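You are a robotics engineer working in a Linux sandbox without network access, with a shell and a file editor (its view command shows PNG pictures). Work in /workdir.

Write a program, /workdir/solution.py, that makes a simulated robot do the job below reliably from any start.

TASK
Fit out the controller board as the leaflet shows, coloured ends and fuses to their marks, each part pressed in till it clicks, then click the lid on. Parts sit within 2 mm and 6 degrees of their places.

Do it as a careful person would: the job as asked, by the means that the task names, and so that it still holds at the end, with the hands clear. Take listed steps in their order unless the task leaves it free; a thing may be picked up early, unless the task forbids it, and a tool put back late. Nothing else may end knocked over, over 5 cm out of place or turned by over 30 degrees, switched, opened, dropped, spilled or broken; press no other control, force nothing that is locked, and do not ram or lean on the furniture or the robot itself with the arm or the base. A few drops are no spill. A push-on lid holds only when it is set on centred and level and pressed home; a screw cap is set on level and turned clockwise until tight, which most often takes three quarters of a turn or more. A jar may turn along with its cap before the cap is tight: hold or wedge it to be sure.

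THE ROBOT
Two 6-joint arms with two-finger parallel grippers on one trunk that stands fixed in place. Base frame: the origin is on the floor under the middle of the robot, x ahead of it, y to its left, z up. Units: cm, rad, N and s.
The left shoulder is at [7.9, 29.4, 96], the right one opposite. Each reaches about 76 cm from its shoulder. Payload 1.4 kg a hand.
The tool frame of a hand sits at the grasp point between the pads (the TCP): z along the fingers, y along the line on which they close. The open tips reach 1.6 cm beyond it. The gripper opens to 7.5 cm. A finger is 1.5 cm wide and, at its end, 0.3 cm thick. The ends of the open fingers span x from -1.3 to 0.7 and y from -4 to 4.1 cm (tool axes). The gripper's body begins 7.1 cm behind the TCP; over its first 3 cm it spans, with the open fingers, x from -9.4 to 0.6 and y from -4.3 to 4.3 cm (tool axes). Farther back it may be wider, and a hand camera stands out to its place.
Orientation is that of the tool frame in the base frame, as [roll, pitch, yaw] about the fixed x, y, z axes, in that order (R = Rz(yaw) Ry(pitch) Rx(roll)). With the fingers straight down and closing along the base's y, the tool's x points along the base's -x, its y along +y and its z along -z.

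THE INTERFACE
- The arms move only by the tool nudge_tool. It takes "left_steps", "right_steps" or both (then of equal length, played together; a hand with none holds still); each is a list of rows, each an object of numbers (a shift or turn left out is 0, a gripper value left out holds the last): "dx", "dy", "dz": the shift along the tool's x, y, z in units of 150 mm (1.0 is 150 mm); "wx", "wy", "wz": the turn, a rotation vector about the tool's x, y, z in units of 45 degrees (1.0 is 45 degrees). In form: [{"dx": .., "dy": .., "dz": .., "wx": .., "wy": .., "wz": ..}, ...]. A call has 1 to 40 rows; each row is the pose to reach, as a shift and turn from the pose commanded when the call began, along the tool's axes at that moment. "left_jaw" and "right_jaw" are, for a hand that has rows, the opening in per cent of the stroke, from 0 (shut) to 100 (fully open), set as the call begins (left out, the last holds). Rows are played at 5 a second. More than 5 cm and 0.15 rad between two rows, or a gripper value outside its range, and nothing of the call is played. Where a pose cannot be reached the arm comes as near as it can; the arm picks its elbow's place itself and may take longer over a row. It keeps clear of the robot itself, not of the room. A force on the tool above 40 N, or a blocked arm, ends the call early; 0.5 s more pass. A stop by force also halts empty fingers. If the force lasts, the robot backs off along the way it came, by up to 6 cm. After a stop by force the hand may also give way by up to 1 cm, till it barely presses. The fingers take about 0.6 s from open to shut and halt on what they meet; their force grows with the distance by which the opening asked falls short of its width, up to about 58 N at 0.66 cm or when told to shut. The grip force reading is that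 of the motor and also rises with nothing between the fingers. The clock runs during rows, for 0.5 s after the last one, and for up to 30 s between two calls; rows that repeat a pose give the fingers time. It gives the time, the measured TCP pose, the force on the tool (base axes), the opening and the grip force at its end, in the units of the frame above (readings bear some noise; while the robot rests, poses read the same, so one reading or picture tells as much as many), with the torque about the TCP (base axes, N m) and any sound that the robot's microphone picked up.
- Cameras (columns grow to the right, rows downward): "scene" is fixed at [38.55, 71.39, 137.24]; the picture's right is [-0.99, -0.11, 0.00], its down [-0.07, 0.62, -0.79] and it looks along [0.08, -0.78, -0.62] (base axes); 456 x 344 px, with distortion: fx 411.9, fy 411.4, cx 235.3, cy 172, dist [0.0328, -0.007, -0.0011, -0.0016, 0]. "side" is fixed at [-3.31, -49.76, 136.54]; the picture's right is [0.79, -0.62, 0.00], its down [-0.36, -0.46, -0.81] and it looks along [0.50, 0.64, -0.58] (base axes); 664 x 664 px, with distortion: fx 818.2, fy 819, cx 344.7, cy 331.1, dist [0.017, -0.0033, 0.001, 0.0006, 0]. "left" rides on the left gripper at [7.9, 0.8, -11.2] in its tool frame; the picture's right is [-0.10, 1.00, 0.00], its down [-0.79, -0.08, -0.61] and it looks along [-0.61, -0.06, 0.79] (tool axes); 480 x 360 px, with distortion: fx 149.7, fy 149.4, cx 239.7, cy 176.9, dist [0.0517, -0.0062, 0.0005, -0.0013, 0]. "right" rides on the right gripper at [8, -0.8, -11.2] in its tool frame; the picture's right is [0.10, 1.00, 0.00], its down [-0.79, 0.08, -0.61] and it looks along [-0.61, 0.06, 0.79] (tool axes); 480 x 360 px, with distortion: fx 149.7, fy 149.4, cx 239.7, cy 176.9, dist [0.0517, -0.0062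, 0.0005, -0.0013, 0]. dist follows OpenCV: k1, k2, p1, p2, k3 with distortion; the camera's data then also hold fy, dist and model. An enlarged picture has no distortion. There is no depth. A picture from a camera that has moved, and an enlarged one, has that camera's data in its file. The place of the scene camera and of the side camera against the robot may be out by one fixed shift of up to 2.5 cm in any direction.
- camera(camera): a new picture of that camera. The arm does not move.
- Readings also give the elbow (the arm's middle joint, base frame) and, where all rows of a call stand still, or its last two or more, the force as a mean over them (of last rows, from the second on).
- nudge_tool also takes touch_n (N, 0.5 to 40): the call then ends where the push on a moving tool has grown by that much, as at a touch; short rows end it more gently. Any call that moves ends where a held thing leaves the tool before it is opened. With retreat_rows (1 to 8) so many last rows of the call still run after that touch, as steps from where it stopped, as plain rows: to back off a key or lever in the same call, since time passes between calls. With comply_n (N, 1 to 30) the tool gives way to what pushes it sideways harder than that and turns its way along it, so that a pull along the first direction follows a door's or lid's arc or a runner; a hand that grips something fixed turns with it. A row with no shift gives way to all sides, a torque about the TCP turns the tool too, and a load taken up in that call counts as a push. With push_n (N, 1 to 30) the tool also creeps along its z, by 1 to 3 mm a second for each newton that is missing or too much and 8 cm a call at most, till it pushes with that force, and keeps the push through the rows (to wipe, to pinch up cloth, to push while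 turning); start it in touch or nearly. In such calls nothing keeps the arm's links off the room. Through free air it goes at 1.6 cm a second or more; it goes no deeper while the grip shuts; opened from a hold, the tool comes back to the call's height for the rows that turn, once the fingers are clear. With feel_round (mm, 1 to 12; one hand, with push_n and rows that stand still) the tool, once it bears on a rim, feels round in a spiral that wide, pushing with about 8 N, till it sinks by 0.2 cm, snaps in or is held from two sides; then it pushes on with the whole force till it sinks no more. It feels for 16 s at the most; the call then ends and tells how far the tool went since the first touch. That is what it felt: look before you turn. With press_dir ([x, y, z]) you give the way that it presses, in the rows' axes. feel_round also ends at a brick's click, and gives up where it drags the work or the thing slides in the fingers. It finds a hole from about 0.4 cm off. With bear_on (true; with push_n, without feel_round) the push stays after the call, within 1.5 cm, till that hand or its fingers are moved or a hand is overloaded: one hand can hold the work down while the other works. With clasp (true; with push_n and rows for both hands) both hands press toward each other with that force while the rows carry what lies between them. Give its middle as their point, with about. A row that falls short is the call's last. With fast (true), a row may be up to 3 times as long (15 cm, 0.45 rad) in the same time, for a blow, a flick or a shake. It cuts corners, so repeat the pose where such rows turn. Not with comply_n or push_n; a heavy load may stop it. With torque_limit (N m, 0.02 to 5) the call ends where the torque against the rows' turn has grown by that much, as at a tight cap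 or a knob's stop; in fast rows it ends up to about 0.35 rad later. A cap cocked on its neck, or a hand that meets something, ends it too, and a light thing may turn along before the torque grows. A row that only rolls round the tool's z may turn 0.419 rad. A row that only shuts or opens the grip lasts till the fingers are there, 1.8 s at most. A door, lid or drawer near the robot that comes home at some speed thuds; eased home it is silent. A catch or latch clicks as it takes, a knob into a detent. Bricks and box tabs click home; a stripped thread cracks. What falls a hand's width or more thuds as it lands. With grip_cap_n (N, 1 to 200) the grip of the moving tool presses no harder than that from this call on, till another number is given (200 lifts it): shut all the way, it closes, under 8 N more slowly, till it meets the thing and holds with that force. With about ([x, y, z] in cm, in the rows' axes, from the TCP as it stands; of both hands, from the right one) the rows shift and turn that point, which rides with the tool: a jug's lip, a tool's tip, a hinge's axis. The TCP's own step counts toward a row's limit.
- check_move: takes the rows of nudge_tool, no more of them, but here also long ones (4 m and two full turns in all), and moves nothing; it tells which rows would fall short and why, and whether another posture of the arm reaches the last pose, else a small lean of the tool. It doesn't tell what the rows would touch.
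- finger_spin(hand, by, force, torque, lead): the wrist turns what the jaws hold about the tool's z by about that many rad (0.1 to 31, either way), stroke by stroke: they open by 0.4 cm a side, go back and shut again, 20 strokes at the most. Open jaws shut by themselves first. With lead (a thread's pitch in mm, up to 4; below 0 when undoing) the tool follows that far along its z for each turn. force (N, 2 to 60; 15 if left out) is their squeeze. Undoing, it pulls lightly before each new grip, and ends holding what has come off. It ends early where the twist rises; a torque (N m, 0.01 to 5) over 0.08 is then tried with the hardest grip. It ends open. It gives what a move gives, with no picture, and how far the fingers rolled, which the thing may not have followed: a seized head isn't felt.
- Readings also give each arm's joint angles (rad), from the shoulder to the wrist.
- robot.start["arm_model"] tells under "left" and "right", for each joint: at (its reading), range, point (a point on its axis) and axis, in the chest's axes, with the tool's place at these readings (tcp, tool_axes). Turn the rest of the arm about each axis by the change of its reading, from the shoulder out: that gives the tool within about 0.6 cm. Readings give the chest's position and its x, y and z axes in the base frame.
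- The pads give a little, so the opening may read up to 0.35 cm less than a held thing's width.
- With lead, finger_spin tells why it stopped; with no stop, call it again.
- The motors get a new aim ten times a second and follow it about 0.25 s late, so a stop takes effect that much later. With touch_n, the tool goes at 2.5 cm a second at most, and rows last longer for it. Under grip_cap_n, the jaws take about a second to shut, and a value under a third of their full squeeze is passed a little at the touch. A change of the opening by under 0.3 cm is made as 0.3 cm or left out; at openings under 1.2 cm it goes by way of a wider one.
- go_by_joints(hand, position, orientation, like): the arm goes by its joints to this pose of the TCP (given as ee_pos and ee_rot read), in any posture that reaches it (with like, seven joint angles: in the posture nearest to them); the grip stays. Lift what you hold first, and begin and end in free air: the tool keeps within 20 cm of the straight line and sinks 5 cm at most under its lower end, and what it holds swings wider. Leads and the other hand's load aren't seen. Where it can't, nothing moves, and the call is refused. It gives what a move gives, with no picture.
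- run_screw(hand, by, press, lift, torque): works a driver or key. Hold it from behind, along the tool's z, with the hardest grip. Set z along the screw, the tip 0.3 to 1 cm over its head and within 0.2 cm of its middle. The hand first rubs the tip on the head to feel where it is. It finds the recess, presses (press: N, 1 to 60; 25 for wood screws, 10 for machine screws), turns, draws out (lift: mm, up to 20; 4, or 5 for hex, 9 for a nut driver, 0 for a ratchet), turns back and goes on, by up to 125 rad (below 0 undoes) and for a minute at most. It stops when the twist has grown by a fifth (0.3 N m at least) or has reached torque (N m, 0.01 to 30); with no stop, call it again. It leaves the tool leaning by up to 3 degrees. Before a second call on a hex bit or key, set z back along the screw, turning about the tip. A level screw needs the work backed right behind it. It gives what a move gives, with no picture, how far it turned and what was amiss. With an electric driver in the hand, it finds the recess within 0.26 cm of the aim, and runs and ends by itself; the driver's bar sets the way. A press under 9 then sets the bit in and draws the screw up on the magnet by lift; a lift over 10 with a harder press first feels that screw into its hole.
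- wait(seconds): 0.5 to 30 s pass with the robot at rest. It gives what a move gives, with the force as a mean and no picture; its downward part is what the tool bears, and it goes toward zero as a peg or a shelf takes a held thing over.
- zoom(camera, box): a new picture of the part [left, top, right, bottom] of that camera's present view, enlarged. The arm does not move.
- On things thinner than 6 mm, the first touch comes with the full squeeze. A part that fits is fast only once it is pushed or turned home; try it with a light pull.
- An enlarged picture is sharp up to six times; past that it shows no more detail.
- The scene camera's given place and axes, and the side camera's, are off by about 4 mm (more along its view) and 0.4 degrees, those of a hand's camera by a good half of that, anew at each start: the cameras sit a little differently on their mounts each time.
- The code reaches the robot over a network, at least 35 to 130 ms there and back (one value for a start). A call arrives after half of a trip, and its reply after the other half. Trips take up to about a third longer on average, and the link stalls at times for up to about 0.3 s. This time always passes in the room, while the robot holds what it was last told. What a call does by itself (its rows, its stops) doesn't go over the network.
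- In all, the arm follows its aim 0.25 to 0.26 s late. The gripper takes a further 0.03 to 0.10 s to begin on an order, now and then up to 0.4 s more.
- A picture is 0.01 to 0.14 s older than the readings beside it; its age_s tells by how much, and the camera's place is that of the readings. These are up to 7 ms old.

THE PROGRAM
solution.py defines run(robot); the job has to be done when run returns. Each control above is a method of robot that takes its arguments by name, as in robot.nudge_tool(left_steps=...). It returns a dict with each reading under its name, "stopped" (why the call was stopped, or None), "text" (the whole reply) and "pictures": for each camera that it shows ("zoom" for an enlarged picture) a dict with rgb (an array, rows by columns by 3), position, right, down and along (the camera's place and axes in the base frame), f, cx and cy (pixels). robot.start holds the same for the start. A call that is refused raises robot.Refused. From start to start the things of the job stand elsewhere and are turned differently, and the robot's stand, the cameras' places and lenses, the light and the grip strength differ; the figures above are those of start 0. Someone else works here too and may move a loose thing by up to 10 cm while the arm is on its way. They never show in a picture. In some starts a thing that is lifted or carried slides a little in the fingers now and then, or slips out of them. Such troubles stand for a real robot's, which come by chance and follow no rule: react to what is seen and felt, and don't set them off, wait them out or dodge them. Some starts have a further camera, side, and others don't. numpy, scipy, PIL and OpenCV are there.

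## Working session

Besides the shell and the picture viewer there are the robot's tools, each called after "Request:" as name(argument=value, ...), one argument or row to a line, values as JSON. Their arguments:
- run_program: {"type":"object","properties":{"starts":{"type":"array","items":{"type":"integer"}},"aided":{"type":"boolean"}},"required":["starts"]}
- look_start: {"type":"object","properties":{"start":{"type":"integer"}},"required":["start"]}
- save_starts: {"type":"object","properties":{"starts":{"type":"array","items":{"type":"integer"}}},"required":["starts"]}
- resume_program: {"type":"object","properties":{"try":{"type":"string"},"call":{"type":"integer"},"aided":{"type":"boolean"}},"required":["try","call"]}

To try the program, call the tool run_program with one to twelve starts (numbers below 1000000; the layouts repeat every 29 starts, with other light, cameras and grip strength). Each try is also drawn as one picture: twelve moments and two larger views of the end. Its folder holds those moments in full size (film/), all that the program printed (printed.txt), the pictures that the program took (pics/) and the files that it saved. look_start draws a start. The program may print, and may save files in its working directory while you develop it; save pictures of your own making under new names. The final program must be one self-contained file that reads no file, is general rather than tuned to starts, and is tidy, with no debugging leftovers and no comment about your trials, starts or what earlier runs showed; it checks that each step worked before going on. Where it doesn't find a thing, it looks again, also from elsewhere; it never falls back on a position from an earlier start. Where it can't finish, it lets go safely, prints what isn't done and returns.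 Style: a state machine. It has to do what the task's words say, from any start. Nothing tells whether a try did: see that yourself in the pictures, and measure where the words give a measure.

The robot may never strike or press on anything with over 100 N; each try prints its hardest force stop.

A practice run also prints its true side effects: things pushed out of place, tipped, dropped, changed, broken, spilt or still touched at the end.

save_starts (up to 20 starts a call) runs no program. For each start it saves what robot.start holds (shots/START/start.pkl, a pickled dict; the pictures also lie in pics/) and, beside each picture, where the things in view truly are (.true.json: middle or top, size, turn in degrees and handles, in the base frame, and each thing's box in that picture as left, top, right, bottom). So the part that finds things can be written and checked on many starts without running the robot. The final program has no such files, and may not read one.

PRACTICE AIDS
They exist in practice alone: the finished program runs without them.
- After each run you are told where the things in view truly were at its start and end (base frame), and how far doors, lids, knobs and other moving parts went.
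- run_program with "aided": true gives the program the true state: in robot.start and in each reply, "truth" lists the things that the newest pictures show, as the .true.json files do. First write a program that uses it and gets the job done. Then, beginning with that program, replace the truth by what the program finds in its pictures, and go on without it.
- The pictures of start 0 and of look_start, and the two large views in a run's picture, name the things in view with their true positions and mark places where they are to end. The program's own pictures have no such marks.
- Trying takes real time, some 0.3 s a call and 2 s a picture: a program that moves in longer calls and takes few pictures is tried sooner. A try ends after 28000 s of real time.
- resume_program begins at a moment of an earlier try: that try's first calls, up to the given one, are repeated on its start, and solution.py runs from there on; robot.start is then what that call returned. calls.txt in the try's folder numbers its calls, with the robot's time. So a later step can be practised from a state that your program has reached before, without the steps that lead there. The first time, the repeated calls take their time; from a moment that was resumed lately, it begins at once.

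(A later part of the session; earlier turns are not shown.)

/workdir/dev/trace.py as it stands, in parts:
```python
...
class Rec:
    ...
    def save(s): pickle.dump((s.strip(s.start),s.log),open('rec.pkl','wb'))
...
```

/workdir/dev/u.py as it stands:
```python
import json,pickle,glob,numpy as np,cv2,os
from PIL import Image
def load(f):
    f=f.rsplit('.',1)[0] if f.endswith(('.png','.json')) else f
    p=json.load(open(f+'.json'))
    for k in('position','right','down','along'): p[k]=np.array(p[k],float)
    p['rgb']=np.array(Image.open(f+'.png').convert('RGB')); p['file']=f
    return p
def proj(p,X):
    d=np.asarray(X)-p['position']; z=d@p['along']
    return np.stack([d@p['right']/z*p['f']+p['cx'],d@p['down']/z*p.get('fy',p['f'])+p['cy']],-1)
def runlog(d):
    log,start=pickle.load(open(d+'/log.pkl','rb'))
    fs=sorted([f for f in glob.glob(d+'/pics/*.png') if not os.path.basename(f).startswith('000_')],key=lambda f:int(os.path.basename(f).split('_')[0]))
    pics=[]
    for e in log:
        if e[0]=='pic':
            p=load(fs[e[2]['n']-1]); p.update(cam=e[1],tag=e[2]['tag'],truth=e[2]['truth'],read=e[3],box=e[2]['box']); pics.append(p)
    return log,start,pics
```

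```bash
cd /workdir && cat src/b_shapes0.py src/b_shapes1.py; cat dev/trace.py; cat v/sm.py v/fits.py v/pp.py; ls runs | tail -8
```

```text
# ----------------------------------------------------------------------------- shapes

PAINTS = {
    "unknown": (128, 128, 128), "black": (30, 28, 27), "finger": (36, 33, 30), "grey": (85, 83, 82),
    "white": (205, 195, 180), "metal": (140, 130, 120), "red": (160, 35, 35), "blue": (40, 80, 160),
    "fins": (22, 32, 105), "yellow": (185, 150, 45), "gold": (170, 140, 65), "pins": (115, 65, 35),
    "laminate": (35, 68, 38), "green": (45, 115, 58), "purple": (52, 38, 70), "pink": (178, 125, 126),
    "lid": (38, 76, 140), "wood": (172, 139, 94),
}
PAINT_NAMES = list(PAINTS)
UNKNOWN = PAINT_NAMES.index("unknown")
DARK = [PAINT_NAMES.index(name) for name in ("black", "finger")]
NEUTRAL = DARK + [PAINT_NAMES.index(name) for name in ("grey", "white", "metal")]

CORNER_SIGNS = np.array(list(itertools.product((-1, 1), repeat=3)))
FACE_CORNERS = np.array([np.flatnonzero(CORNER_SIGNS[:, axis] == sign) for axis in range(3) for sign in (-1, 1)])
EDGE_CORNERS = np.array([(a, b) for a in range(8) for b in range(a) if bin(a ^ b).count("1") == 1])
EDGE_FACES = np.array([[f for f in range(6) if set(edge) <= set(FACE_CORNERS[f])] for edge in EDGE_CORNERS])


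def block(paint, x, y, width, depth, foot, top, edges="outline", bevel=0.0):
    """An upright box.  edges tells which of them are followed: "all", "outline" or "none"."""
    size = np.array([width, depth, top - foot])
    return paint, (x, y, (foot + top) / 2) + CORNER_SIGNS * size / 2, edges, bevel


def mark(paint, x, y, width, depth, level):
    """A printed rectangle."""
    return block(paint, x, y, width, depth, level - 0.05, level + 0.002)


def walls(paint, x, y, width, depth, thick, foot, top, edges="outline"):
    return ([block(paint, x + s * (width - thick) / 2, y, thick, depth, foot, top, edges) for s in (-1, 1)]
            + [block(paint, x, y + s * (depth - thick) / 2, width - 2 * thick, thick, foot, top, edges) for s in (-1, 1)])


class Shape:
    """A rigid thing made of six-sided solids.  Its edges are sampled at a spacing (px),
    and only where the stripes on both sides are wider than finest (px)."""

    def __init__(self, solids, spacing=5.0, finest=2.4):
        self.spacing, self.finest = spacing, finest
        self.paints = np.array([PAINT_NAMES.index(s[0]) for s in solids])
        self.corners = np.array([s[1] for s in solids], float)
        self.tracked = np.array([[s[2] != "none"] for s in solids])
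        self.creased = np.array([s[2] == "all" for s in solids])
        self.bevels = np.array([s[3] for s in solids])
        faces = self.corners[:, FACE_CORNERS]
        normals = np.cross(faces[:, :, 3] - faces[:, :, 0], faces[:, :, 2] - faces[:, :, 1])
        outward = faces.mean(2) - self.corners.mean(1)[:, None]
        self.normals = normals * (np.sign((normals * outward).sum(-1)) / norm(normals, axis=-1))[..., None]
        self.offsets = (self.normals * faces.mean(2)).sum(-1)
        self.low, self.high = self.corners.min((0, 1)), self.corners.max((0, 1))

    def edge_points(self, solid, edge, part, eye=None):
        """Points along edges; given an eye, drawn in to where it sees the outline of a bevel."""
        ends = self.corners[solid[:, None], EDGE_CORNERS[edge]]
        points = ends[:, 0] + part[:, None] * (ends[:, 1] - ends[:, 0])
        if eye is None:
            return points
        normals = self.normals[solid[:, None], EDGE_FACES[edge]]
        squarest = abs((normals * (points - eye)[:, None]).sum(-1)).argmax(1)
        return points - self.bevels[solid, None] * normals[np.arange(len(solid)), squarest]


# Every thing's origin is under its middle.  Its front (red end, screws, gold end) is -y.
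CARD = 0.9
TRAY_FLOOR = 0.4
DRIVER_SOCKETS = [(3.2 * i, 3.8) for i in range(-2, 3)]
FUSE_SOCKETS = {"red": (-6.4, -0.2), "blue": (-2.8, -0.2)}
TERMINAL_SOCKETS = [(-6.4, -4.0), (-2.8, -4.0)]
RELAY_SOCKET = (1.4, -2.2)
RADIO_SOCKET = (6.0, -2.0)


def board_shape():
    solids = [block("grey", 0, 0, 19.8, 13.8, 0, 0.7, bevel=0.05), *walls("grey", 0, 0, 18.9, 12.9, 0.35, 0.6, 1.55),
              block("laminate", 0, 0, 18.7, 12.7, 0.1, CARD, "none")]
    for x, y in DRIVER_SOCKETS:
        solids += [mark("red", x, 2.0, 2.2, 0.81, CARD), block("metal", x, y, 0.55, 0.55, CARD, 1.5, "none"),
                   block("metal", x, 5.55, 1.19, 0.5, CARD, 1.48, "none"), block("white", x, 5.55, 1.2, 0.51, 1.48, 1.49)]
        solids += [block("black", x + s * 0.635, y, 0.43, 2.27, CARD, 1.68) for s in (-1, 1)]
    for paint, (x, y) in FUSE_SOCKETS.items():
        solids += [mark(paint, x, -0.39, 3.01, 2.19, CARD), block("black", x, y, 2.14, 0.77, CARD, 1.7)]
    for x, y in TERMINAL_SOCKETS:
        solids += walls("green", x, y, 2.33, 1.15, 0.12, 0.8, 1.88)
    x, y = RADIO_SOCKET
    solids += [mark("yellow", x, -4.8, 2.6, 0.81, CARD), block("black", x, y, 1.2, 1.2, CARD, 1.02),
               block("black", *RELAY_SOCKET, 1.61, 1.93, CARD, 1.68)]
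    solids += [block("black", x + s * 1.14, y, 0.43, 3.32, CARD, 1.66) for s in (-1, 1)]
    return Shape(solids, 7)


def pin_rows(half_gap, count):
    solids = []
    for x in (-half_gap, half_gap):
        solids.append(block("black", x, 0, 0.23, count * 0.254 + 0.015, 0.6, 0.86))
        solids += [block("pins", x, (i - (count - 1) / 2) * 0.254, 0.064, 0.064, 0, 0.6, "none") for i in range(count)]
    return solids


def driver_shape():
    solids = [block("black", 0, 0, 1.51, 2.05, 0.86, 1.02), block("red", 0, -0.762, 1.08, 0.48, 1.02, 1.39),
              block("fins", 0, 0.3, 1.07, 1.39, 1.02, 1.3)]
    solids += [block("fins", 0.24 * i, 0.3, 0.113, 1.395, 1.02, 2.4) for i in range(-2, 3)]
    return Shape(solids + pin_rows(0.635, 8), 4)


def fuse_solids(paint):
    return [block(paint, 0, 0, 1.9, 0.515, 1.77, 1.9), block(paint, 0, 0, 1.83, 0.385, 0.72, 1.77),
            *(block("metal", x, 0, 0.52, 0.08, 0, 0.72, "none") for x in (-0.47, 0.47))]


def holder_solids():
    return [block("black", 0, y, 2.375, 0.38, -0.06, 0.69) for y in (-0.32, 0.32)]


def terminal_shape():
    solids = [block("green", 0, -0.11, 2.08, 1.4, 0.82, 2.03, bevel=0.065), block("green", 0, 0, 1.9, 0.71, 0, 0.82, bevel=0.02),
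              block("green", 0, -0.28, 0.28, 0.56, 0, 0.82)]
    return Shape(solids + [mark("black", (i - 1.5) * 0.508, 0.087, 0.35, 0.434, 2.03) for i in range(4)], 4)


def relay_shape():
    blades = [block("metal", x, y, 0.08, 0.5, 0, 0.6, "none") for x in (-0.6, 0.6) for y in (-0.5, 0.5)]
    return Shape([block("yellow", 0, 0, 1.8, 2.3, 0.6, 2.8, bevel=0.1), *blades], 4)


def radio_shape():
    solids = [block("purple", 0, -0.1, 2.6, 3.99, 0.83, 1.01), mark("gold", 0, -1.555, 2.23, 0.92, 1.01),
              block("metal", 0, 0.4, 1.74, 2.35, 1.01, 1.8, "all")]
    return Shape(solids + pin_rows(1.143, 12), 4)


def lid_shape():
    vents = [mark("black", s * (4.5 + 0.8 * i), 0, 0.266, 8.02, 4.34) for s in (-1, 1) for i in range(6)]
    return Shape([block("lid", 0, 0, 19.74, 13.78, 0, 4.25, "all", 0.03),
                  block("black", 0, 0, 5.0, 5.0, 4.25, 6.33, bevel=0.15), *vents], 7, 4.5)


def tray_shape():
    return Shape([block("pink", 0, 0, 32.5, 26.0, 0, TRAY_FLOOR), *walls("pink", 0, 0, 32.5, 26.0, 0.4, TRAY_FLOOR, 1.1)], 8)


def finger_shape(opening):
    """Both fingers in the tool's axes, from their sections: z, rear x, front x, inner and outer y."""
    sections = [(1.48, -0.28, 0.45, 0.0, 0.36), (1.08, -0.8, 0.68, 0.0, 0.385), (-1.32, -2.47, 0.8, 0.0, 0.75),
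                (-2.6, -3.98, 0.94, 0.16, 1.16), (-7.1, -9.0, 1.3, 0.3, 2.8)]
    solids = [block("finger", -4.4, 0, 10.0, 8.6, -10.1, -7.1, "none")]
    for sign in (-1, 1):
        for near, far in zip(sections, sections[1:]):
            corners = [(cut[1 + i], sign * (opening / 2 + cut[3 + j]), cut[0])
                       for i in (0, 1) for j in (0, 1) for cut in (far, near)]
            solids.append(("finger", corners, "outline" if far[0] > -3 else "none", 0.0))
    return Shape(solids, 5)


# ---- dev tracing
import re, pickle, time, sys, traceback
np.set_printoptions(precision=2, suppress=True, linewidth=200)
LOG=[]
def say(*a): LOG.append(' '.join(str(x) for x in a))
def tw(T):
    t=twist_of(T); return '[%5.2f %5.2f %5.2f|%4.1f %4.1f %4.1f]'%(*t[:3],*t[3:]/DEG)
def extra(r):
    return ' / '.join(l for l in r['text'].split('\n') if l and not l.startswith(('left_','right_','chest','time','left joints','right joints')))
class Rec:
    def __init__(s, robot):
        s.robot=robot; s.start=robot.start; s.Refused=robot.Refused; s.log=[]; s.truth=robot.start.get('truth'); s.npic=0
    def strip(s,r):
        r=dict(r); r['pictures']={k:{a:b for a,b in p.items() if a!='rgb'} for k,p in (r.get('pictures') or {}).items()}; return r
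    def __getattr__(s,n):
        def f(**k):
            r=getattr(s.robot,n)(**k); s.log.append((n,k,s.strip(r)))
            if r.get('truth'): s.truth=r['truth']
            if r.get('pictures'): s.npic+=1
            elif n=='nudge_tool':
                h='left' if 'left_steps' in k else 'right'
                s.last='F%s w%.2f'%(np.array(r.get(h+'_mean force',r[h+'_wrist_force'])).round(0),r[h+'_grip_width'])
                if extra(r) and not re.fullmatch("stops so far[^/]*",extra(r)): say('    !',len(s.log),extra(r)[:200])
            return r
        return f
    def save(s): pickle.dump((s.strip(s.start),s.log),open('rec.pkl','wb'))
JOB=[None]
def _trace(name):
    f=getattr(Job,name)
    def g(self):
        JOB[0]=self; say(' ',name,'#%d'%len(self.rig.robot.log)); r=f(self)
        t=self.transfer
        if name=='choose' and t and r.__name__=='approach':
            say('==',t.part.kind.name,t.arm.side,'head %d lean %d cost %.1f'%(round(yaw_of(t.grasp.tool@inv(DOWN))/DEG),round(t.grasp.lean/DEG),t.cost),'at',t.part.pose[:3,3].round(1),'to','slot' if t.slot else 'tray',(t.ground.pose@t.goal)[:2,3].round(1))
        return r
    g.__name__=name; setattr(Job,name,g)
_n=list(Job.__dict__)
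for n in _n[_n.index('calibrate'):]:
    if not n.startswith('_'): _trace(n)
_obs=Rig.observe
def _observe(self,arm,view,thing,*a,**k):
    f=_obs(self,arm,view,thing,*a,**k); j=JOB[0]
    s='    p%d %s %.2f/%d%s'%(self.robot.npic,thing.kind.name[:5] if thing.kind else 'board' if thing is j.scene.board else 'other',f.share,f.count,'' if f.found else ' MISS')
    if thing is j.part and j.transfer:
        G=j.transfer.grasp.tool
        if thing.parent is j.scene.table: s+=' tool'+tw(inv(thing.pose)@j.arm.pose@inv(G))
        else:
            if norm(j.offset()[:2,3])<3: s+=' off'+tw(j.offset())
            if thing.parent is j.arm: s+=' held'+tw(G@thing.local)
        s+=' '+self.robot.last
    elif thing is not j.scene.board or not j.transfer: s+=' at(%.1f %.1f %.2f %.0f)'%(*thing.pose[:3,3],yaw_of(thing.pose)/DEG)
    if LOG[-1].startswith('    p%d '%self.robot.npic): LOG[-1]+=s[s.index(' ',5):]
    else: say(s)
    return f
Rig.observe=_observe
_of=Rig.observe_fingers
def _ofn(self,arm):
    f=_of(self,arm); say('    p%d fingers %.2f/%d'%(self.robot.npic,f.share,f.count),arm.camera.local[:3,3]); return f
Rig.observe_fingers=_ofn
_run=run
def run(robot):
    robot=Rec(robot); t0=time.process_time()
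    try: _run(robot)
    except Exception: say(traceback.format_exc()); raise
    finally:
        say('cpu',time.process_time()-t0,'pics',robot.npic)
        if type(robot.robot).__name__!='Replay': robot.save(); open('trace.txt','w').write('\n'.join(LOG)+'\n')
import sys,re
for d in sys.argv[1:]:
    print(d); cur=''
    for l in open(d+'/trace.txt'):
        if l.startswith('=='):
            print(cur); w=l.split(); i=w.index('head'); cur=' %s %s%s/%s%s'%(w[1][:5],w[i-1][0].upper(),w[i+1],w[i+3],'>' if ' tray ' in l else ':')
        elif l.startswith('    p'): cur+='?' if 'MISS' in l else '.'
        elif l.startswith('    !'): cur+='*' if l.strip().endswith('heard: snap') and 'stop' not in l else '!{'+l.strip()[2:70]+'}'
        elif re.match(r'  \w+ #',l):
            n=l.split()[0]; cur+=' '+{'approach':'a','straddle':'s','take':'t','carry':'c','align':'A','press':'P','release':'r','inspect':'i','choose':'','set_down':'d','sight':'','retry':'~'}.get(n,n.upper())
        elif l.startswith('cpu'): cur+='\n '+l.strip()
    print(cur)
# fits.py run cols size pic... : draws fits of the replay with the run's own or current source
import sys; sys.path.insert(0,'/workdir/dev')
from replay import *
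import lib
d,cols,size=sys.argv[1],int(sys.argv[2]),int(sys.argv[3]); want=[int(a) for a in sys.argv[4:]]
ims=[];lab=[]
_m=lib.measure
def measure(view,shape,guess,spread,others,least):
    f=_m(view,shape,guess,spread,others,least); n=lib.JOB[0].rig.robot.npic
    if n in want:
        ims.append(draw(view,[(shape,f.T,others)],2,size=size)); lab.append('%d %.2f/%d'%(n,f.share,f.count))
        print(n,lab[-1],'moved',lib.tw(inv(guess)@f.T),'sd',(np.sqrt(np.diag(spread))/np.r_[1,1,1,DEG,DEG,DEG]).round(2),'f %.0f'%view.f)
    return f
lib.measure=measure
replay(d,max(want))
sheet(ims,cols,labels=lab)
# pp.py run cols cell i j k / a:b:c  -> v/a.png montage of pictures by number (1-based)
import sys,glob,os
from PIL import Image, ImageDraw
d,cols,s=sys.argv[1],int(sys.argv[2]),int(sys.argv[3])
fs=sorted([f for f in glob.glob(d+'/pics/*.png') if not os.path.basename(f).startswith('000_')],key=lambda f:int(os.path.basename(f).split('_')[0]))
idx=[]
for a in sys.argv[4:]: idx+=list(range(*map(int,a.split(':')))) if ':' in a else [int(a)]
idx=[i if i>0 else len(fs)+1+i for i in idx]
ims=[Image.open(fs[i-1]).convert('RGB') for i in idx]; ims=[im.resize((s,int(im.size[1]*s/im.size[0])),Image.LANCZOS) for im in ims]
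h=max(im.size[1] for im in ims); W=Image.new('RGB',(s*cols,h*((len(ims)+cols-1)//cols)))
for i,im in enumerate(ims):
    ImageDraw.Draw(im).text((2,2),str(idx[i]),fill=(255,255,0)); W.paste(im,((i%cols)*s,(i//cols)*h))
W.save('/workdir/v/a.png')
015_start49
015_start51
015_start52
015_start54
016_start29
016_start34
016_start39
016_start40
```

```bash
cd /workdir && grep -n "== lid" -A75 runs/016_start29/trace.txt | cut -c1-190
```

```text
439:== lid right head 0 lean 15 cost 3.4 at [ 48.2 -16.   74.4] to tray [46.7 -4. ]
440-  approach #584
441-    p263 lid 0.67/165 tool[ 0.05  0.30  3.86| 0.3  0.3  0.1] F[-6. -3.  0.] w6.22
442-  straddle #587
443-    p264 lid 0.75/232 tool[ 0.03  0.08  1.81| 0.1 -0.3  0.0] F[-1. -0.  2.] w6.22
444-    p265 lid 0.75/232 tool[-0.07  0.05  0.53| 0.2  0.0  0.0] F[-0. -0.  3.] w6.22
445-    p266 lid 0.77/234 tool[-0.10  0.03  0.10| 0.1  0.0  0.0] F[-0.  0.  2.] w6.22
446-  take #593
447-    p267 lid 0.78/230 held[ 0.12 -0.03 -0.04|-0.2 -0.1 -0.1] F[ 0.  1. -4.] w4.97
448-  carry #596
449-  set_down #597
450-    p268 lid 0.83/242 off[-0.12  0.12  3.24| 0.1  0.5 -0.1] held[ 0.12 -0.03 -0.04|-0.2 -0.1 -0.1] F[-8. -5. -2.] w4.97
451-  release #603
452-  inspect #605
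453-    p269 lid 0.72/335 tool[-0.35  0.29  3.15| 0.9  0.6 -0.1] F[ 1.  0. -3.] w5.88
454-  choose #606
455:== lid left head 180 lean 25 cost 0.4 at [46.7 -4.  74.4] to slot [57.1 21.4]
456-  approach #606
457-    p270 lid 0.89/253 tool[-0.33 -0.59  4.01|-0.8  0.4  0.7] F[-8.  6. -1.] w6.22
458-  straddle #609
459-    p271 lid 0.97/244 tool[ 0.03 -0.09  1.82|-0.3 -0.1 -0.2] F[-0.  1.  2.] w6.22
460-    p272 lid 0.94/255 tool[ 0.12  0.06  0.29| 0.2 -0.3 -0.0] F[ 1. -0.  1.] w6.22
461-    p273 lid 0.95/259 tool[ 0.01 -0.04  0.15|-0.1 -0.1 -0.1] F[-0.  1.  2.] w6.22
462-    p274 lid 0.96/260 tool[ 0.01 -0.04  0.14|-0.1 -0.1 -0.1] F[-2.  2.  1.] w6.22
463-    p275 lid 0.95/259 tool[ 0.01 -0.03  0.13|-0.1 -0.1 -0.1] F[-2.  1.  2.] w6.22
464-  take #619
465-    p276 lid 0.94/254 held[-0.00  0.05  0.00| 0.3  0.3  0.0] F[ 5. -4. -4.] w4.97
466-  carry #622
467-  sight #624
468-    p277 board 0.46/131 motor 0.73/22 at(54.2 25.9 75.24 1) motor 0.92/33 at(51.0 25.9 75.23 1) motor 0.00/0 MISS at(57.3 26.0 75.29 0) motor 0.00/0 MISS at(63.8 26.0 75.23 -1) motor 0.0
469-  align #625
470-    p278 lid 0.82/188 off[ 0.64 -0.02  3.90|-1.3 -1.1 -0.6] held[ 0.01  0.05 -0.01|-0.3  0.3  0.0] F[-8.  1. -2.] w4.95
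471-    p279 lid 0.93/252 off[ 0.34  0.10  1.60|-0.3 -0.4 -0.1] held[ 0.02  0.06 -0.05|-0.5  0.6  0.1] F[ 1. -0.  1.] w4.92
472-    p280 lid 0.89/225 off[ 0.11  0.07  1.30|-0.2 -0.9 -0.1] held[ 0.01  0.06 -0.03|-0.5  0.1  0.0] F[-8.  1.  5.] w4.92
473-    p281 lid 0.90/224 off[ 0.11  0.08  1.33|-0.0 -1.0 -0.1] held[ 0.00  0.07 -0.05|-0.6 -0.5  0.0] F[ 6. -2.  5.] w4.92
474-    p282 lid 0.91/223 off[ 0.08  0.07  1.33| 0.1 -1.0 -0.1] held[-0.00  0.07 -0.03|-0.6 -1.3 -0.1] F[ 6. -2.  4.] w4.92
475-    p283 lid 0.91/226 off[ 0.07  0.10  1.33| 0.0 -1.0 -0.2] held[-0.00  0.05 -0.02|-0.6 -2.1 -0.0] F[ 6. -1.  4.] w4.92
476-    p284 lid 0.92/228 off[ 0.01  0.06  1.30| 0.1 -1.0 -0.2] held[-0.00  0.05 -0.01|-0.6 -3.0 -0.1] F[ 6. -1.  4.] w4.92
477-  press #639
478-    p285 lid 0.91/224 off[-0.03  0.10  1.25| 0.2 -1.0 -0.2] held[-0.00  0.03  0.04|-0.6 -4.0 -0.0] F[ 2. -0.  8.] w4.92
479-    p286 lid 0.92/221 off[-0.17  0.21  1.24| 0.4 -1.2 -0.2] held[ 0.16  0.03  0.08|-0.5 -5.9  0.0] F[-3.  1.  9.] w4.92
480-    p287 lid 0.93/213 off[-0.23  0.24  1.22| 0.4 -1.2 -0.2] held[ 0.35  0.03  0.16|-0.5 -8.2 -0.0] F[-1.  1. 13.] w4.92
481-    p288 lid 0.89/196 off[-0.27  0.26  1.21| 0.6 -1.3 -0.2] held[ 0.52  0.04  0.23|-0.4 -10.5 -0.1] F[-4.  1. 14.] w4.92
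482-  retry #647
483-  sight #648
484-    p289 board 0.40/129 motor 0.86/31 at(53.9 25.9 75.22 2) motor 0.92/35 at(50.7 25.8 75.20 2) motor 0.44/15 MISS at(57.0 26.1 75.26 1) motor 0.31/8 MISS at(63.5 26.2 75.20 0) motor 0.5
485-  align #649
486-    p290 lid 0.86/213 off[ 0.69  0.02  3.51|-0.2 -0.2 -0.1] held[ 0.61  0.03  0.01|-0.6 -9.4 -0.1] F[-0. -0.  1.] w4.92
487-    p291 lid 0.91/238 off[ 0.30  0.03  1.70|-0.2 -0.7 -0.1] held[ 0.63  0.05 -0.01|-0.7 -9.4 -0.2] F[-5.  1. -0.] w4.92
488-    p292 lid 0.90/227 off[ 0.27 -0.02  1.33| 0.0 -0.9 -0.0] held[ 0.61  0.05  0.03|-0.6 -9.6 -0.2] F[-2.  0. 12.] w4.92
489-    p293 lid 0.88/221 off[ 0.28  0.01  1.34| 0.1 -0.9  0.1] held[ 0.63  0.04  0.06|-0.5 -9.8 -0.2] F[-7.  1. 13.] w4.92
490-    p294 lid 0.89/223 off[ 0.27  0.05  1.33| 0.2 -0.9  0.1] held[ 0.64  0.02  0.07|-0.4 -10.0 -0.1] F[-3.  1. 13.] w4.92
491-    p295 lid 0.87/216 off[ 0.27  0.06  1.34| 0.3 -0.9  0.2] held[ 0.65  0.03  0.07|-0.4 -10.2 -0.1] F[-3.  0. 12.] w4.92
492-    p296 lid 0.87/217 off[ 0.27  0.08  1.34| 0.3 -0.9  0.2] held[ 0.66  0.02  0.07|-0.4 -10.2 -0.1] F[-2. -0. 12.] w4.92
493-  press #663
494-    p297 lid 0.87/216 off[ 0.23  0.06  1.29| 0.4 -0.9  0.3] held[ 0.64  0.01  0.11|-0.3 -10.4 -0.1] F[-8.  1. 17.] w4.92
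495-    p298 lid 0.91/226 off[ 0.30  0.19  1.13| 1.5 -0.4  0.7] held[ 0.64  0.02  0.11| 0.4 -10.4  0.0] F[-6.  1. 16.] w4.95
496-    p299 lid 0.91/221 off[ 0.29  0.17  1.01| 2.1 -0.5  0.6] held[ 0.62  0.04  0.13| 1.5 -10.0 -0.0] F[-3.  1. 15.] w4.92
497-    p300 lid 0.92/220 off[ 0.25  0.15  0.98| 2.1 -0.5  0.7] held[ 0.59  0.04  0.19| 2.7 -9.8 -0.1] F[-6.  3. 19.] w4.95
498-  retry #671
499-  sight #672
500-    p301 board 0.41/124 motor 0.74/25 at(53.5 25.9 75.23 2) motor 0.81/30 at(50.2 25.8 75.20 2) motor 0.29/6 MISS at(56.5 26.1 75.26 2) motor 0.24/5 MISS at(63.0 26.2 75.20 0) motor 0.32
501-  align #673
502-    p302 lid 0.83/203 off[ 0.52  0.22  3.77| 0.0 -0.3 -0.4] held[ 0.71  0.16  0.01| 2.8 -9.1 -0.3] F[-0.  0.  1.] w4.95
503-    p303 lid 0.90/245 off[ 0.49  0.07  1.68|-0.3 -0.8 -0.4] held[ 0.73  0.22 -0.00| 2.7 -9.0 -0.4] F[-2.  0.  0.] w4.95
504-    p304 lid 0.89/237 off[ 0.39  0.07  1.21| 0.0 -0.9 -0.3] held[ 0.72  0.25  0.03| 2.7 -9.1 -0.5] F[-8.  1.  9.] w4.95
505-    p305 lid 0.86/228 off[ 0.41  0.10  1.22| 0.1 -0.9 -0.3] held[ 0.72  0.27  0.04| 2.7 -9.1 -0.5] F[-3. -1. 10.] w4.95
506-    p306 lid 0.89/233 off[ 0.41  0.10  1.21| 0.2 -0.9 -0.2] held[ 0.73  0.29  0.05| 2.7 -9.2 -0.5] F[-4. -1. 11.] w4.95
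507-    p307 lid 0.88/231 off[ 0.41  0.12  1.22| 0.2 -0.9 -0.1] held[ 0.73  0.30  0.06| 2.8 -9.2 -0.6] F[-9.  1.  9.] w4.95
508-    p308 lid 0.91/238 off[ 0.41  0.13  1.22| 0.3 -0.9 -0.1] held[ 0.74  0.31  0.07| 2.7 -9.4 -0.5] F[-2. -1. 12.] w4.95
509-  press #687
510-    p309 lid 0.94/242 off[ 0.41  0.11  1.04| 0.9 -0.6  0.2] held[ 0.74  0.32  0.09| 3.0 -9.3 -0.4] F[-6. -0. 16.] w4.95
511-    p310 lid 0.93/234 off[ 0.46  0.23  1.01| 1.7 -0.6  0.3] held[ 0.74  0.26  0.14| 3.3 -9.2 -0.2] F[-5.  2. 12.] w4.95
512-    p311 lid 0.93/232 off[ 0.46  0.27  0.95| 2.0 -0.7  0.3] held[ 0.71  0.26  0.15| 3.8 -8.8 -0.2] F[-6.  4. 16.] w4.95
513-    p312 lid 0.93/232 off[ 0.44  0.25  0.86| 2.2 -0.7  0.4] held[ 0.68  0.27  0.18| 4.4 -8.6 -0.3] F[-2.  2. 20.] w4.97
514-  retry #695
515-  sight #696
516-    p313 board 0.40/131 motor 0.86/30 at(53.0 25.9 75.24 2) motor 0.95/35 at(49.8 25.8 75.21 2) motor 0.35/7 MISS at(56.1 26.1 75.26 2) motor 0.29/6 MISS at(62.6 26.2 75.21 0) motor 0.27
517-  align #697
518-    p314 lid 0.86/215 off[ 0.59  0.12  3.74|-0.1 -0.2 -0.8] held[ 0.71  0.32  0.11| 4.4 -7.9 -0.5] F[-1.  1.  1.] w4.97
519-    p315 lid 0.84/217 off[ 0.37 -0.01  1.78|-0.3 -0.7 -0.2] held[ 0.71  0.38  0.09| 4.3 -7.8 -0.7] F[-6.  1. -0.] w4.97
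520-    p316 lid 0.92/239 off[ 0.43 -0.03  1.20|-0.2 -0.7 -0.1] held[ 0.70  0.39  0.12| 4.3 -7.9 -0.7] F[-0. -1.  9.] w4.97
521-    p317 lid 0.90/233 off[ 0.45 -0.01  1.21|-0.1 -0.7 -0.0] held[ 0.71  0.39  0.13| 4.4 -7.9 -0.7] F[-5.  1.  9.] w4.97
522-    p318 lid 0.88/235 off[ 0.44 -0.01  1.21|-0.1 -0.7  0.0] held[ 0.71  0.40  0.14| 4.4 -7.9 -0.6] F[-10.   1.   7.] w4.97
523-    p319 lid 0.90/240 off[ 0.43 -0.01  1.21|-0.1 -0.7  0.1] held[ 0.70  0.43  0.13| 4.4 -7.9 -0.7] F[-3. -1.  8.] w4.97
524-    p320 lid 0.91/239 off[ 0.43  0.01  1.15| 0.4 -0.7  0.1] held[ 0.71  0.44  0.13| 4.4 -7.9 -0.7] F[-2. -1. 10.] w4.97
525-  press #711
526-    p321 lid 0.88/223 off[ 0.47  0.13  1.11| 0.5 -0.7  0.0] held[ 0.69  0.39  0.17| 4.6 -7.9 -0.6] F[-5.  1. 13.] w4.97
527-    p322 lid 0.89/223 off[ 0.45  0.20  1.09| 0.7 -0.7  0.1] held[ 0.68  0.38  0.18| 4.8 -8.1 -0.5] F[-2.  2. 15.] w4.97
528-    p323 lid 0.91/228 off[ 0.44  0.25  1.02| 1.2 -0.8  0.3] held[ 0.66  0.38  0.19| 5.1 -8.4 -0.5] F[-1.  3. 15.] w5.00
529-    p324 lid 0.93/225 off[ 0.41  0.29  0.90| 1.9 -0.8  0.5] held[ 0.64  0.39  0.23| 6.1 -8.7 -0.5] F[-2.  5. 16.] w5.03
530-  retry #719
```

```bash
cd /workdir && python3 v/pp.py runs/016_start29 3 600 277 278 280 284 288 289 && ls runs/016_start29 runs/016_start29/film && grep -n "p277\|p289" runs/016_start29/trace.txt
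```

```text
runs/016_start29:
calls.txt
film
film.png
pics
printed.txt
rec.pkl
solution.py
trace.txt

runs/016_start29/film:
00_0s.png
01_46s.png
02_108s.png
03_151s.png
04_218s.png
05_309s.png
06_479s.png
07_659s.png
08_815s.png
09_957s.png
10_1190s.png
11_1388s.png
468:    p277 board 0.46/131 motor 0.73/22 at(54.2 25.9 75.24 1) motor 0.92/33 at(51.0 25.9 75.23 1) motor 0.00/0 MISS at(57.3 26.0 75.29 0) motor 0.00/0 MISS at(63.8 26.0 75.23 -1) motor 0.00/0 MISS at(60.5 26.0 75.26 0) red f 0.79/19 at(51.1 22.0 74.94 -180) blue  0.31/8 MISS at(54.5 22.0 75.16 -180) termi 0.37/11 MISS at(54.7 18.2 75.04 0) termi 0.79/26 at(51.2 18.1 74.88 1) relay 0.29/10 MISS at(58.7 20.0 75.24 -180) radio 0.13/11 MISS at(63.4 20.4 75.20 1)
484:    p289 board 0.40/129 motor 0.86/31 at(53.9 25.9 75.22 2) motor 0.92/35 at(50.7 25.8 75.20 2) motor 0.44/15 MISS at(57.0 26.1 75.26 1) motor 0.31/8 MISS at(63.5 26.2 75.20 0) motor 0.52/13 MISS at(60.2 26.2 75.23 1) red f 0.75/12 MISS at(50.9 21.9 74.93 -179) blue  0.30/9 MISS at(54.3 22.0 75.13 -179) termi 0.32/10 MISS at(54.5 18.2 75.01 1) termi 0.79/27 at(51.1 18.0 74.82 2) relay 0.20/7 MISS at(58.6 20.1 75.22 -179) radio 0.10/8 MISS at(63.2 20.4 75.17 1)
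```

View /workdir/v/a.png

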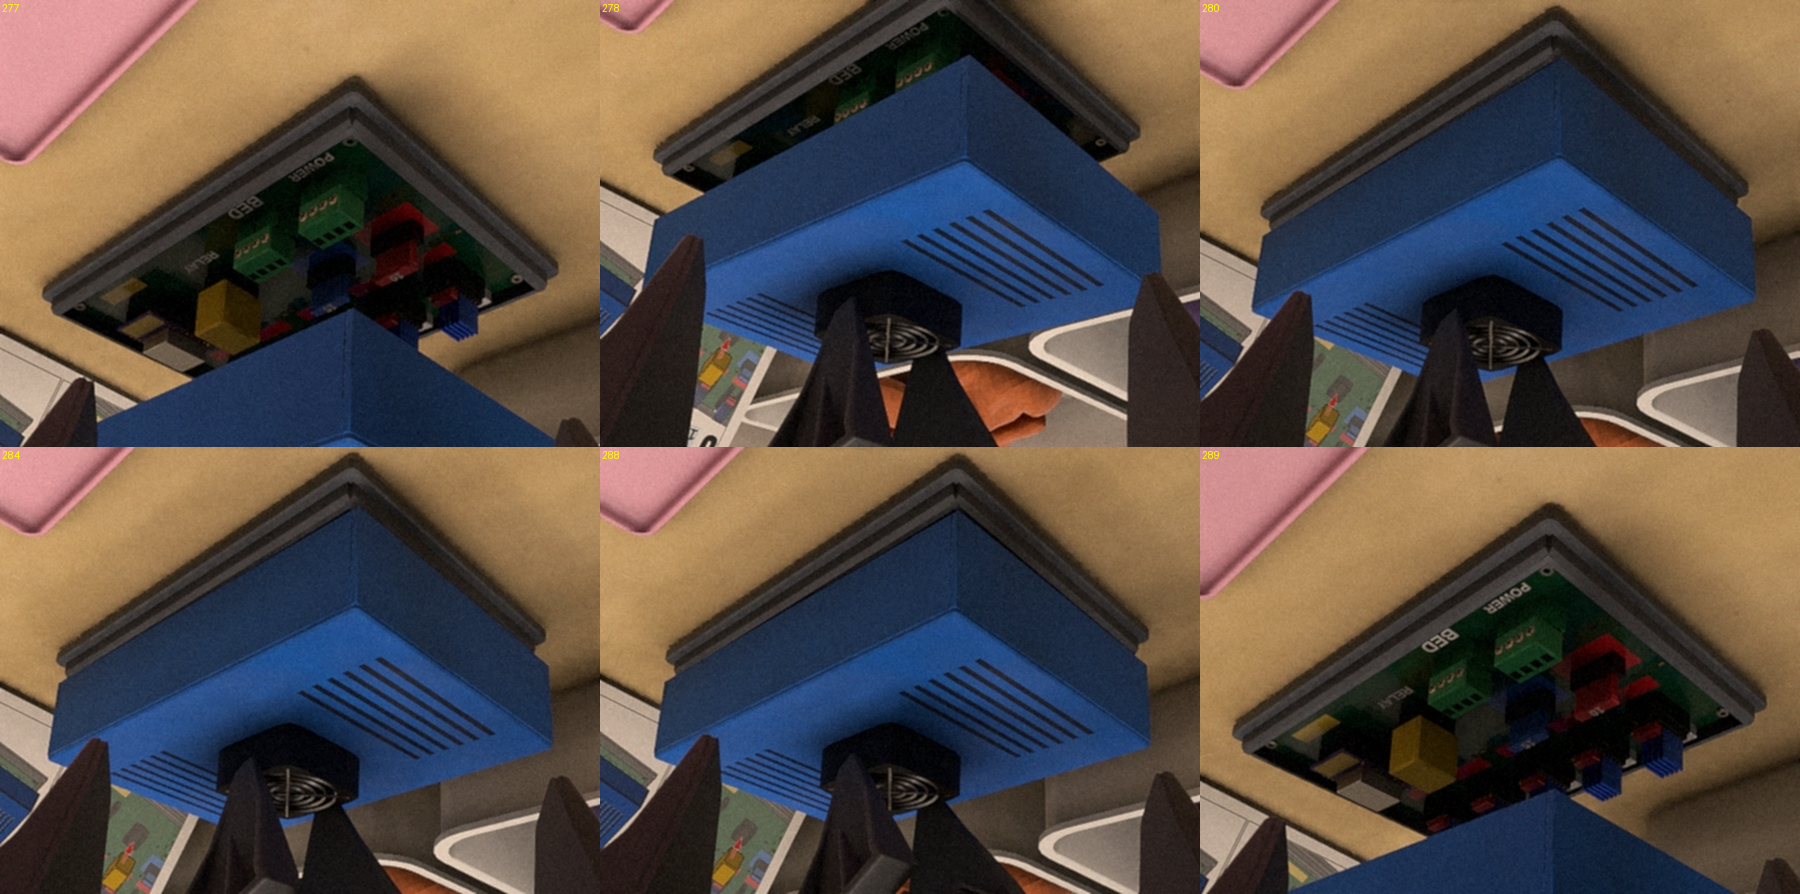

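```bash
cd /workdir && cat dev/replay.py dev/lib.py | head -90 && time python3 v/fits.py runs/016_start29 2 900 277 280 2>&1 | tail -20
```

```text
import sys; sys.path.insert(0,'/workdir/dev')
from lib import *
import lib
exec(open('/workdir/dev/trace.py').read(),lib.__dict__)
class End(Exception): pass
class Replay:
    """feeds recorded replies back; skips ahead to the next call of the asked sort"""
    Refused=RuntimeError
    def __init__(s,d,upto=10**9):
        s.start,s.calls=pickle.load(open(d+'/rec.pkl','rb')); s.fs=pics(d); s.i=0; s.n=0; s.upto=upto; s.lastr=s.start
        for p in s.start['pictures'].values(): p['rgb']=np.zeros((360,480,3),np.uint8)
    def zoom(s,**k):
        while s.i<len(s.calls) and s.calls[s.i][0]!='zoom': s.lastr=s.calls[s.i][2]; lib.JOB[0].rig.take(s.lastr); s.i+=1
        if s.i>=len(s.calls) or s.n>=s.upto: raise End
        n,kk,r=s.calls[s.i]; s.i+=1
        if kk['camera']!=k['camera']: print('diverged at picture',s.n+1); raise End
        r['pictures']['zoom']['rgb']=load(s.fs[s.n])['rgb']; s.n+=1; return r
    def nudge_tool(s,**k):
        if s.i>=len(s.calls): raise End
        if s.calls[s.i][0]=='nudge_tool': s.lastr=s.calls[s.i][2]; s.i+=1
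        return s.lastr
def replay(d,upto=10**9):
    lib.LOG.clear()
    try: lib.run(Replay(d,upto))
    except End: lib.LOG.pop(-2)
    return lib.JOB[0]
if __name__=='__main__':
    replay(sys.argv[1],int(sys.argv[2]) if len(sys.argv)>2 else 10**9); print('\n'.join(lib.LOG))
import sys,glob,os,json,pickle,time
sys.path.insert(0,'/workdir/dev')
from u import load
from PIL import Image
from types import SimpleNamespace as NS
exec(compile(''.join(open(f).read() for f in sorted(glob.glob('/workdir/src/*.py'))),'solution.py','exec'))
np.set_printoptions(precision=2,suppress=True,linewidth=200)
_s=open('/workdir/dev/pm.py').read(); exec(_s[_s.index('def tpose'):])
def pics(d): return sorted([f for f in glob.glob(d+'/pics/*.png') if not os.path.basename(f).startswith('000_')],key=lambda f:int(os.path.basename(f).split('_')[0]))
LAY=pickle.load(open('/workdir/dev/layouts.pkl','rb'))
def xyy(T): return '(%.1f %.1f %.2f %.0f)'%(*T[:3,3],yaw_of(T)/DEG)
277 277 0.46/131 moved [ 0.74  0.89 -0.41|-0.9 -0.7 -0.4] sd [0.55 0.55 0.41 0.49 0.49 1.3 ] f 723
277 277 0.73/22 moved [ 0.13  0.04 -0.04|-0.0  0.0 -0.1] sd [0.12 0.12 0.12 0.87 0.28 0.27] f 723
277 277 0.92/33 moved [ 0.00 -0.02  0.02| 0.2  0.0  0.0] sd [0.09 0.11 0.1  1.28 0.32 0.28] f 723
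277 277 0.00/0 moved [ 0.00 -0.00 -0.00|-0.0  0.0  0.0] sd [0.08 0.08 0.09 0.44 0.73 0.45] f 723
277 277 0.00/0 moved [ 0.00  0.00  0.00| 0.0 -0.0 -0.0] sd [0.08 0.08 0.08 0.42 0.88 0.52] f 723
277 277 0.00/0 moved [-0.00 -0.00  0.00|-0.0 -0.0 -0.0] sd [0.08 0.08 0.09 0.4  0.82 0.47] f 723
277 277 0.79/19 moved [-0.18  0.05 -0.22| 0.0 -0.6  0.0] sd [0.09 0.08 0.09 0.39 1.17 0.31] f 723
277 277 0.31/8 moved [-0.08  0.03 -0.14|-0.0  0.1  0.0] sd [0.08 0.08 0.09 0.38 1.4  0.31] f 723
277 277 0.37/11 moved [ 0.06 -0.05 -0.13| 0.1 -0.1 -0.0] sd [0.08 0.08 0.09 0.56 0.39 0.28] f 723
277 277 0.79/26 moved [ 0.16 -0.08 -0.12| 0.2 -0.1  0.2] sd [0.08 0.08 0.08 0.31 0.4  0.25] f 723
277 277 0.29/10 moved [-0.06  0.06 -0.01| 0.0 -0.2 -0.1] sd [0.08 0.07 0.08 0.3  1.07 0.35] f 723
277 277 0.13/11 moved [ 0.01 -0.11  0.04|-0.0 -0.0 -0.1] sd [0.07 0.08 0.07 0.25 0.22 0.25] f 723
280 280 0.89/225 moved [-0.01 -0.04  0.03|-0.1 -0.5 -0.0] sd [0.45 0.18 0.2  1.06 4.02 1.07] f 683
real	1m2.234s
user	1m3.436s
sys	0m0.631s
```

View /workdir/v/a.png

```text
read_image /workdir/v/a.png failed: ret.returncode=1, ret.stderr=b'convert: the picture is 1800x4697 pixels; each side may be at most 4096\n'
```

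```bash
cd /workdir && python3 -c "
from PIL import Image
im=Image.open('v/a.png'); h=im.size[1]//7
W=Image.new('RGB',(1800,h)); W.paste(im.crop((0,0,900,h)),(0,0)); W.paste(im.crop((0,6*h,900,7*h)),(900,0)); W.save('v/a.png')"
```

```text
(no output)
```

View /workdir/v/a.png

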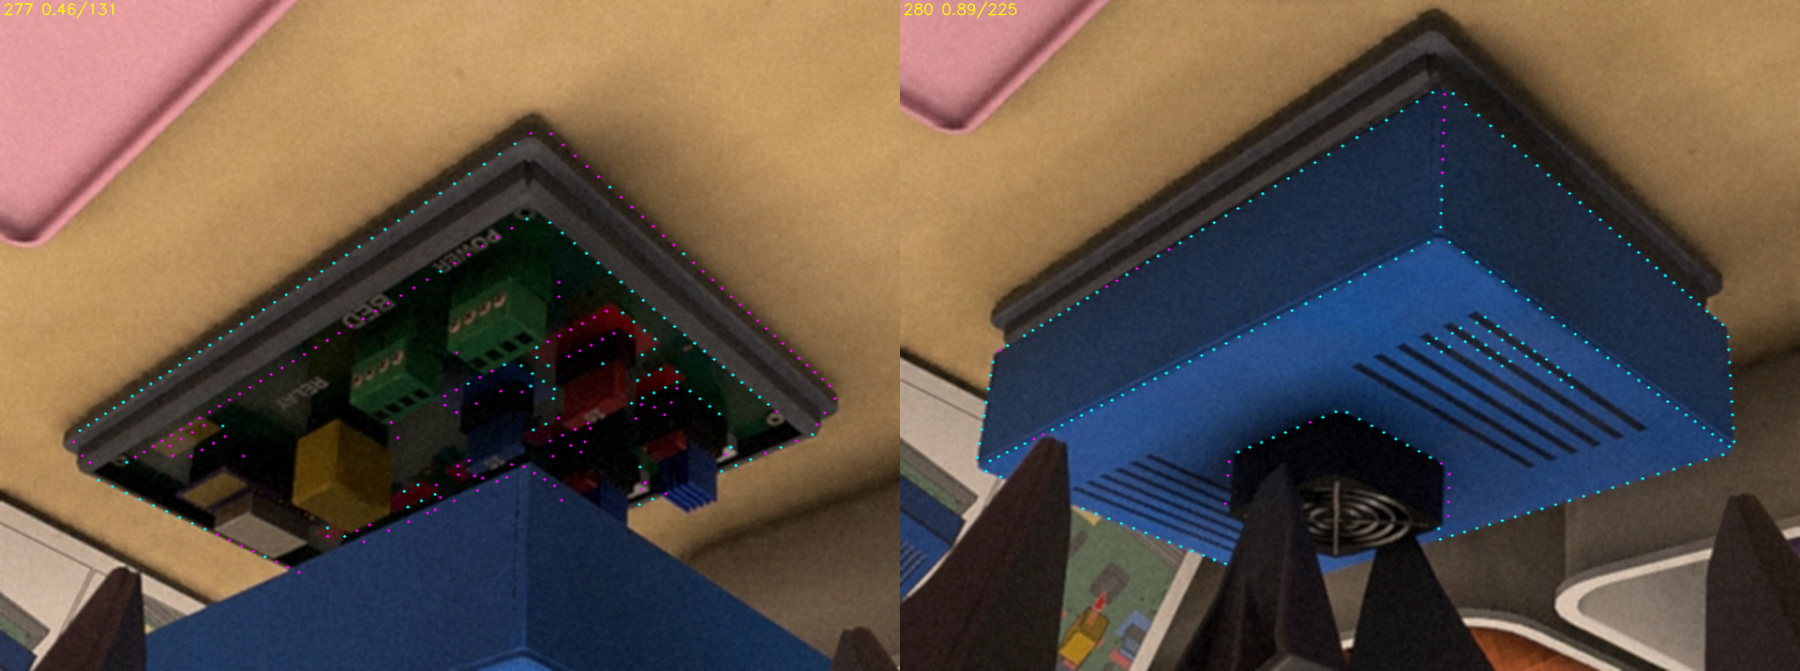

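```bash
cd /workdir && for r in runs/01[356]_*; do n=$(awk '/== lid.*to slot/{f=1} f&&/heard: snap/{g=1} g&&/    p[0-9]+ /{print $1; exit}' $r/trace.txt); s=$(awk '/== lid.*to slot/{f=1} f&&/carry/{g=1} g&&/    p[0-9]+ /{print $1; exit}' $r/trace.txt); echo $r $s $n; done | awk 'NF>1'; sed -n '/def draw/,/^def [a-z]*(.*):$/p' dev/pm.py | head -40; grep -n "def " dev/pm.py dev/u.py
```

```text
runs/013_start10 p243
runs/013_start11 p269
runs/013_start14 p190
runs/013_start15 p235
runs/013_start2 p202 p221
runs/013_start4 p257
runs/013_start7 p202
runs/013_start8 p279
runs/015_start33 p235 p246
runs/015_start35 p239 p248
runs/015_start38 p182 p191
runs/015_start40 p238
runs/015_start49 p272 p282
runs/015_start51 p264 p272
runs/015_start52 p251
runs/015_start54 p270
runs/016_start29 p277
runs/016_start34 p295 p308
runs/016_start39 p317 p330
runs/016_start40 p330 p342
def draw(view,items,k=2,crop=False,size=None):
    im=cv2.resize(np.clip(view.rgb,0,255).astype(np.uint8),None,fx=k,fy=k,interpolation=cv2.INTER_CUBIC); A=[]
    for shape,T,others in items:
        e=Edges(view,shape,T,others,shape.spacing)
        if not len(e.at): continue
        o,m=e.search(view,3); ok=(m*(abs(o)<1.3)).max(1)>.12; A.append(e.at)
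        for a,g in zip(e.at,ok): cv2.circle(im,tuple(int(x*16) for x in (a+.5)*k-.5),16,(0,255,255) if g else (255,0,255),-1,cv2.LINE_AA,4)
    if crop and A:
        A=np.concatenate(A)*k; c=(A.min(0)+A.max(0))/2; r=int((A.max(0)-A.min(0)).max()*.6)
        im=cv2.getRectSubPix(im,(2*r,2*r),tuple(map(float,c)))
    if size: im=cv2.resize(im,(size,im.shape[0]*size//im.shape[1]),interpolation=cv2.INTER_AREA)
    return im
def sheet(ims,cols,f='/workdir/v/a.png',labels=None):
dev/pm.py:8:def board(p):
dev/pm.py:19:def driver(p):
dev/pm.py:26:def terminal(p):
dev/pm.py:30:def relay(p):
dev/pm.py:34:def radio(p):
dev/pm.py:40:def fuse(p,c='red'):
dev/pm.py:44:def lid(p):
dev/pm.py:48:def fingers(p):
dev/pm.py:57:def make(n,**k): return globals()[n](NS(**{**PAR[n],**k}))
dev/pm.py:59:def tpose(t): return flat_pose(*t['centre'][:2],t['foot_top_z'][0],t['yaw']*DEG)
dev/pm.py:60:def draw(view,items,k=2,crop=False,size=None):
dev/pm.py:72:def sheet(ims,cols,f='/workdir/v/a.png',labels=None):
dev/u.py:3:def load(f):
dev/u.py:9:def proj(p,X):
dev/u.py:12:def runlog(d):
```

```bash
cd /workdir && cat dev/u.py; cat src/a_geom.py | sed -n 15,99p | grep -n "^def" ; cat runs/016_start34/printed.txt | head; ls runs/016_start34/pics | tail -4; python3 -c "
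import pickle
L=pickle.load(open('dev/layouts.pkl','rb')); print(type(L), list(L.items())[0] if isinstance(L,dict) else L[0])" | cut -c1-600
```

```text
import json,pickle,glob,numpy as np,cv2,os
from PIL import Image
def load(f):
    f=f.rsplit('.',1)[0] if f.endswith(('.png','.json')) else f
    p=json.load(open(f+'.json'))
    for k in('position','right','down','along'): p[k]=np.array(p[k],float)
    p['rgb']=np.array(Image.open(f+'.png').convert('RGB')); p['file']=f
    return p
def proj(p,X):
    d=np.asarray(X)-p['position']; z=d@p['along']
    return np.stack([d@p['right']/z*p['f']+p['cx'],d@p['down']/z*p.get('fy',p['f'])+p['cy']],-1)
def runlog(d):
    log,start=pickle.load(open(d+'/log.pkl','rb'))
    fs=sorted([f for f in glob.glob(d+'/pics/*.png') if not os.path.basename(f).startswith('000_')],key=lambda f:int(os.path.basename(f).split('_')[0]))
    pics=[]
    for e in log:
        if e[0]=='pic':
            p=load(fs[e[2]['n']-1]); p.update(cam=e[1],tag=e[2]['tag'],truth=e[2]['truth'],read=e[3],box=e[2]['box']); pics.append(p)
    return log,start,pics
7:def rotation(vector):
11:def rotation_vector(matrix):
15:def pose(turn=None, place=(0, 0, 0)):
23:def shift(x=0.0, y=0.0, z=0.0):
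27:def spin(x=0.0, y=0.0, z=0.0):
31:def twisted(twist):
35:def twist_of(T):
39:def adjoint(T):
47:def apply(T, points):
51:def yaw_of(T):
55:def tilt_of(T):
59:def wrap(angle):
63:def flat_pose(x, y, z, yaw):
67:def between(A, B, part):
73:def around(point, radius):
77:def doubt(place, turn_deg):
82:def weights(place, turn_deg):
All parts and the lid have clicked in.
790_zoom.json
790_zoom.png
794_zoom.json
794_zoom.png
<class 'dict'> (0, [{'name': 'controller board', 'centre': [57.7, 21.3, 75.0], 'size': [19.8, 13.8, 1.9], 'yaw': 0.0, 'tilt': 0, 'foot_top_z': [74.0, 75.9], 'box': [326, 264, 465, 343], 'c': [57.7, 21.3, 75.0]}, {'name': 'motor driver', 'centre': [56.6, 5.5, 75.6], 'size': [1.5, 2.0, 2.4], 'yaw': -86.0, 'tilt': 0, 'foot_top_z': [74.4, 76.8], 'box': [445, 330, 465, 357], 'c': [56.6, 5.5, 75.6]}, {'name': 'motor driver', 'centre': [56.9, 0.5, 75.6], 'size': [1.5, 2.0, 2.4], 'yaw': -86.0, 'tilt': 0, 'foot_top_z': [74.4, 76.8], 'box': [476, 349, 498, 376], 'c': [56.9, 0.5, 75.6]}, {'name': 'motor 
```

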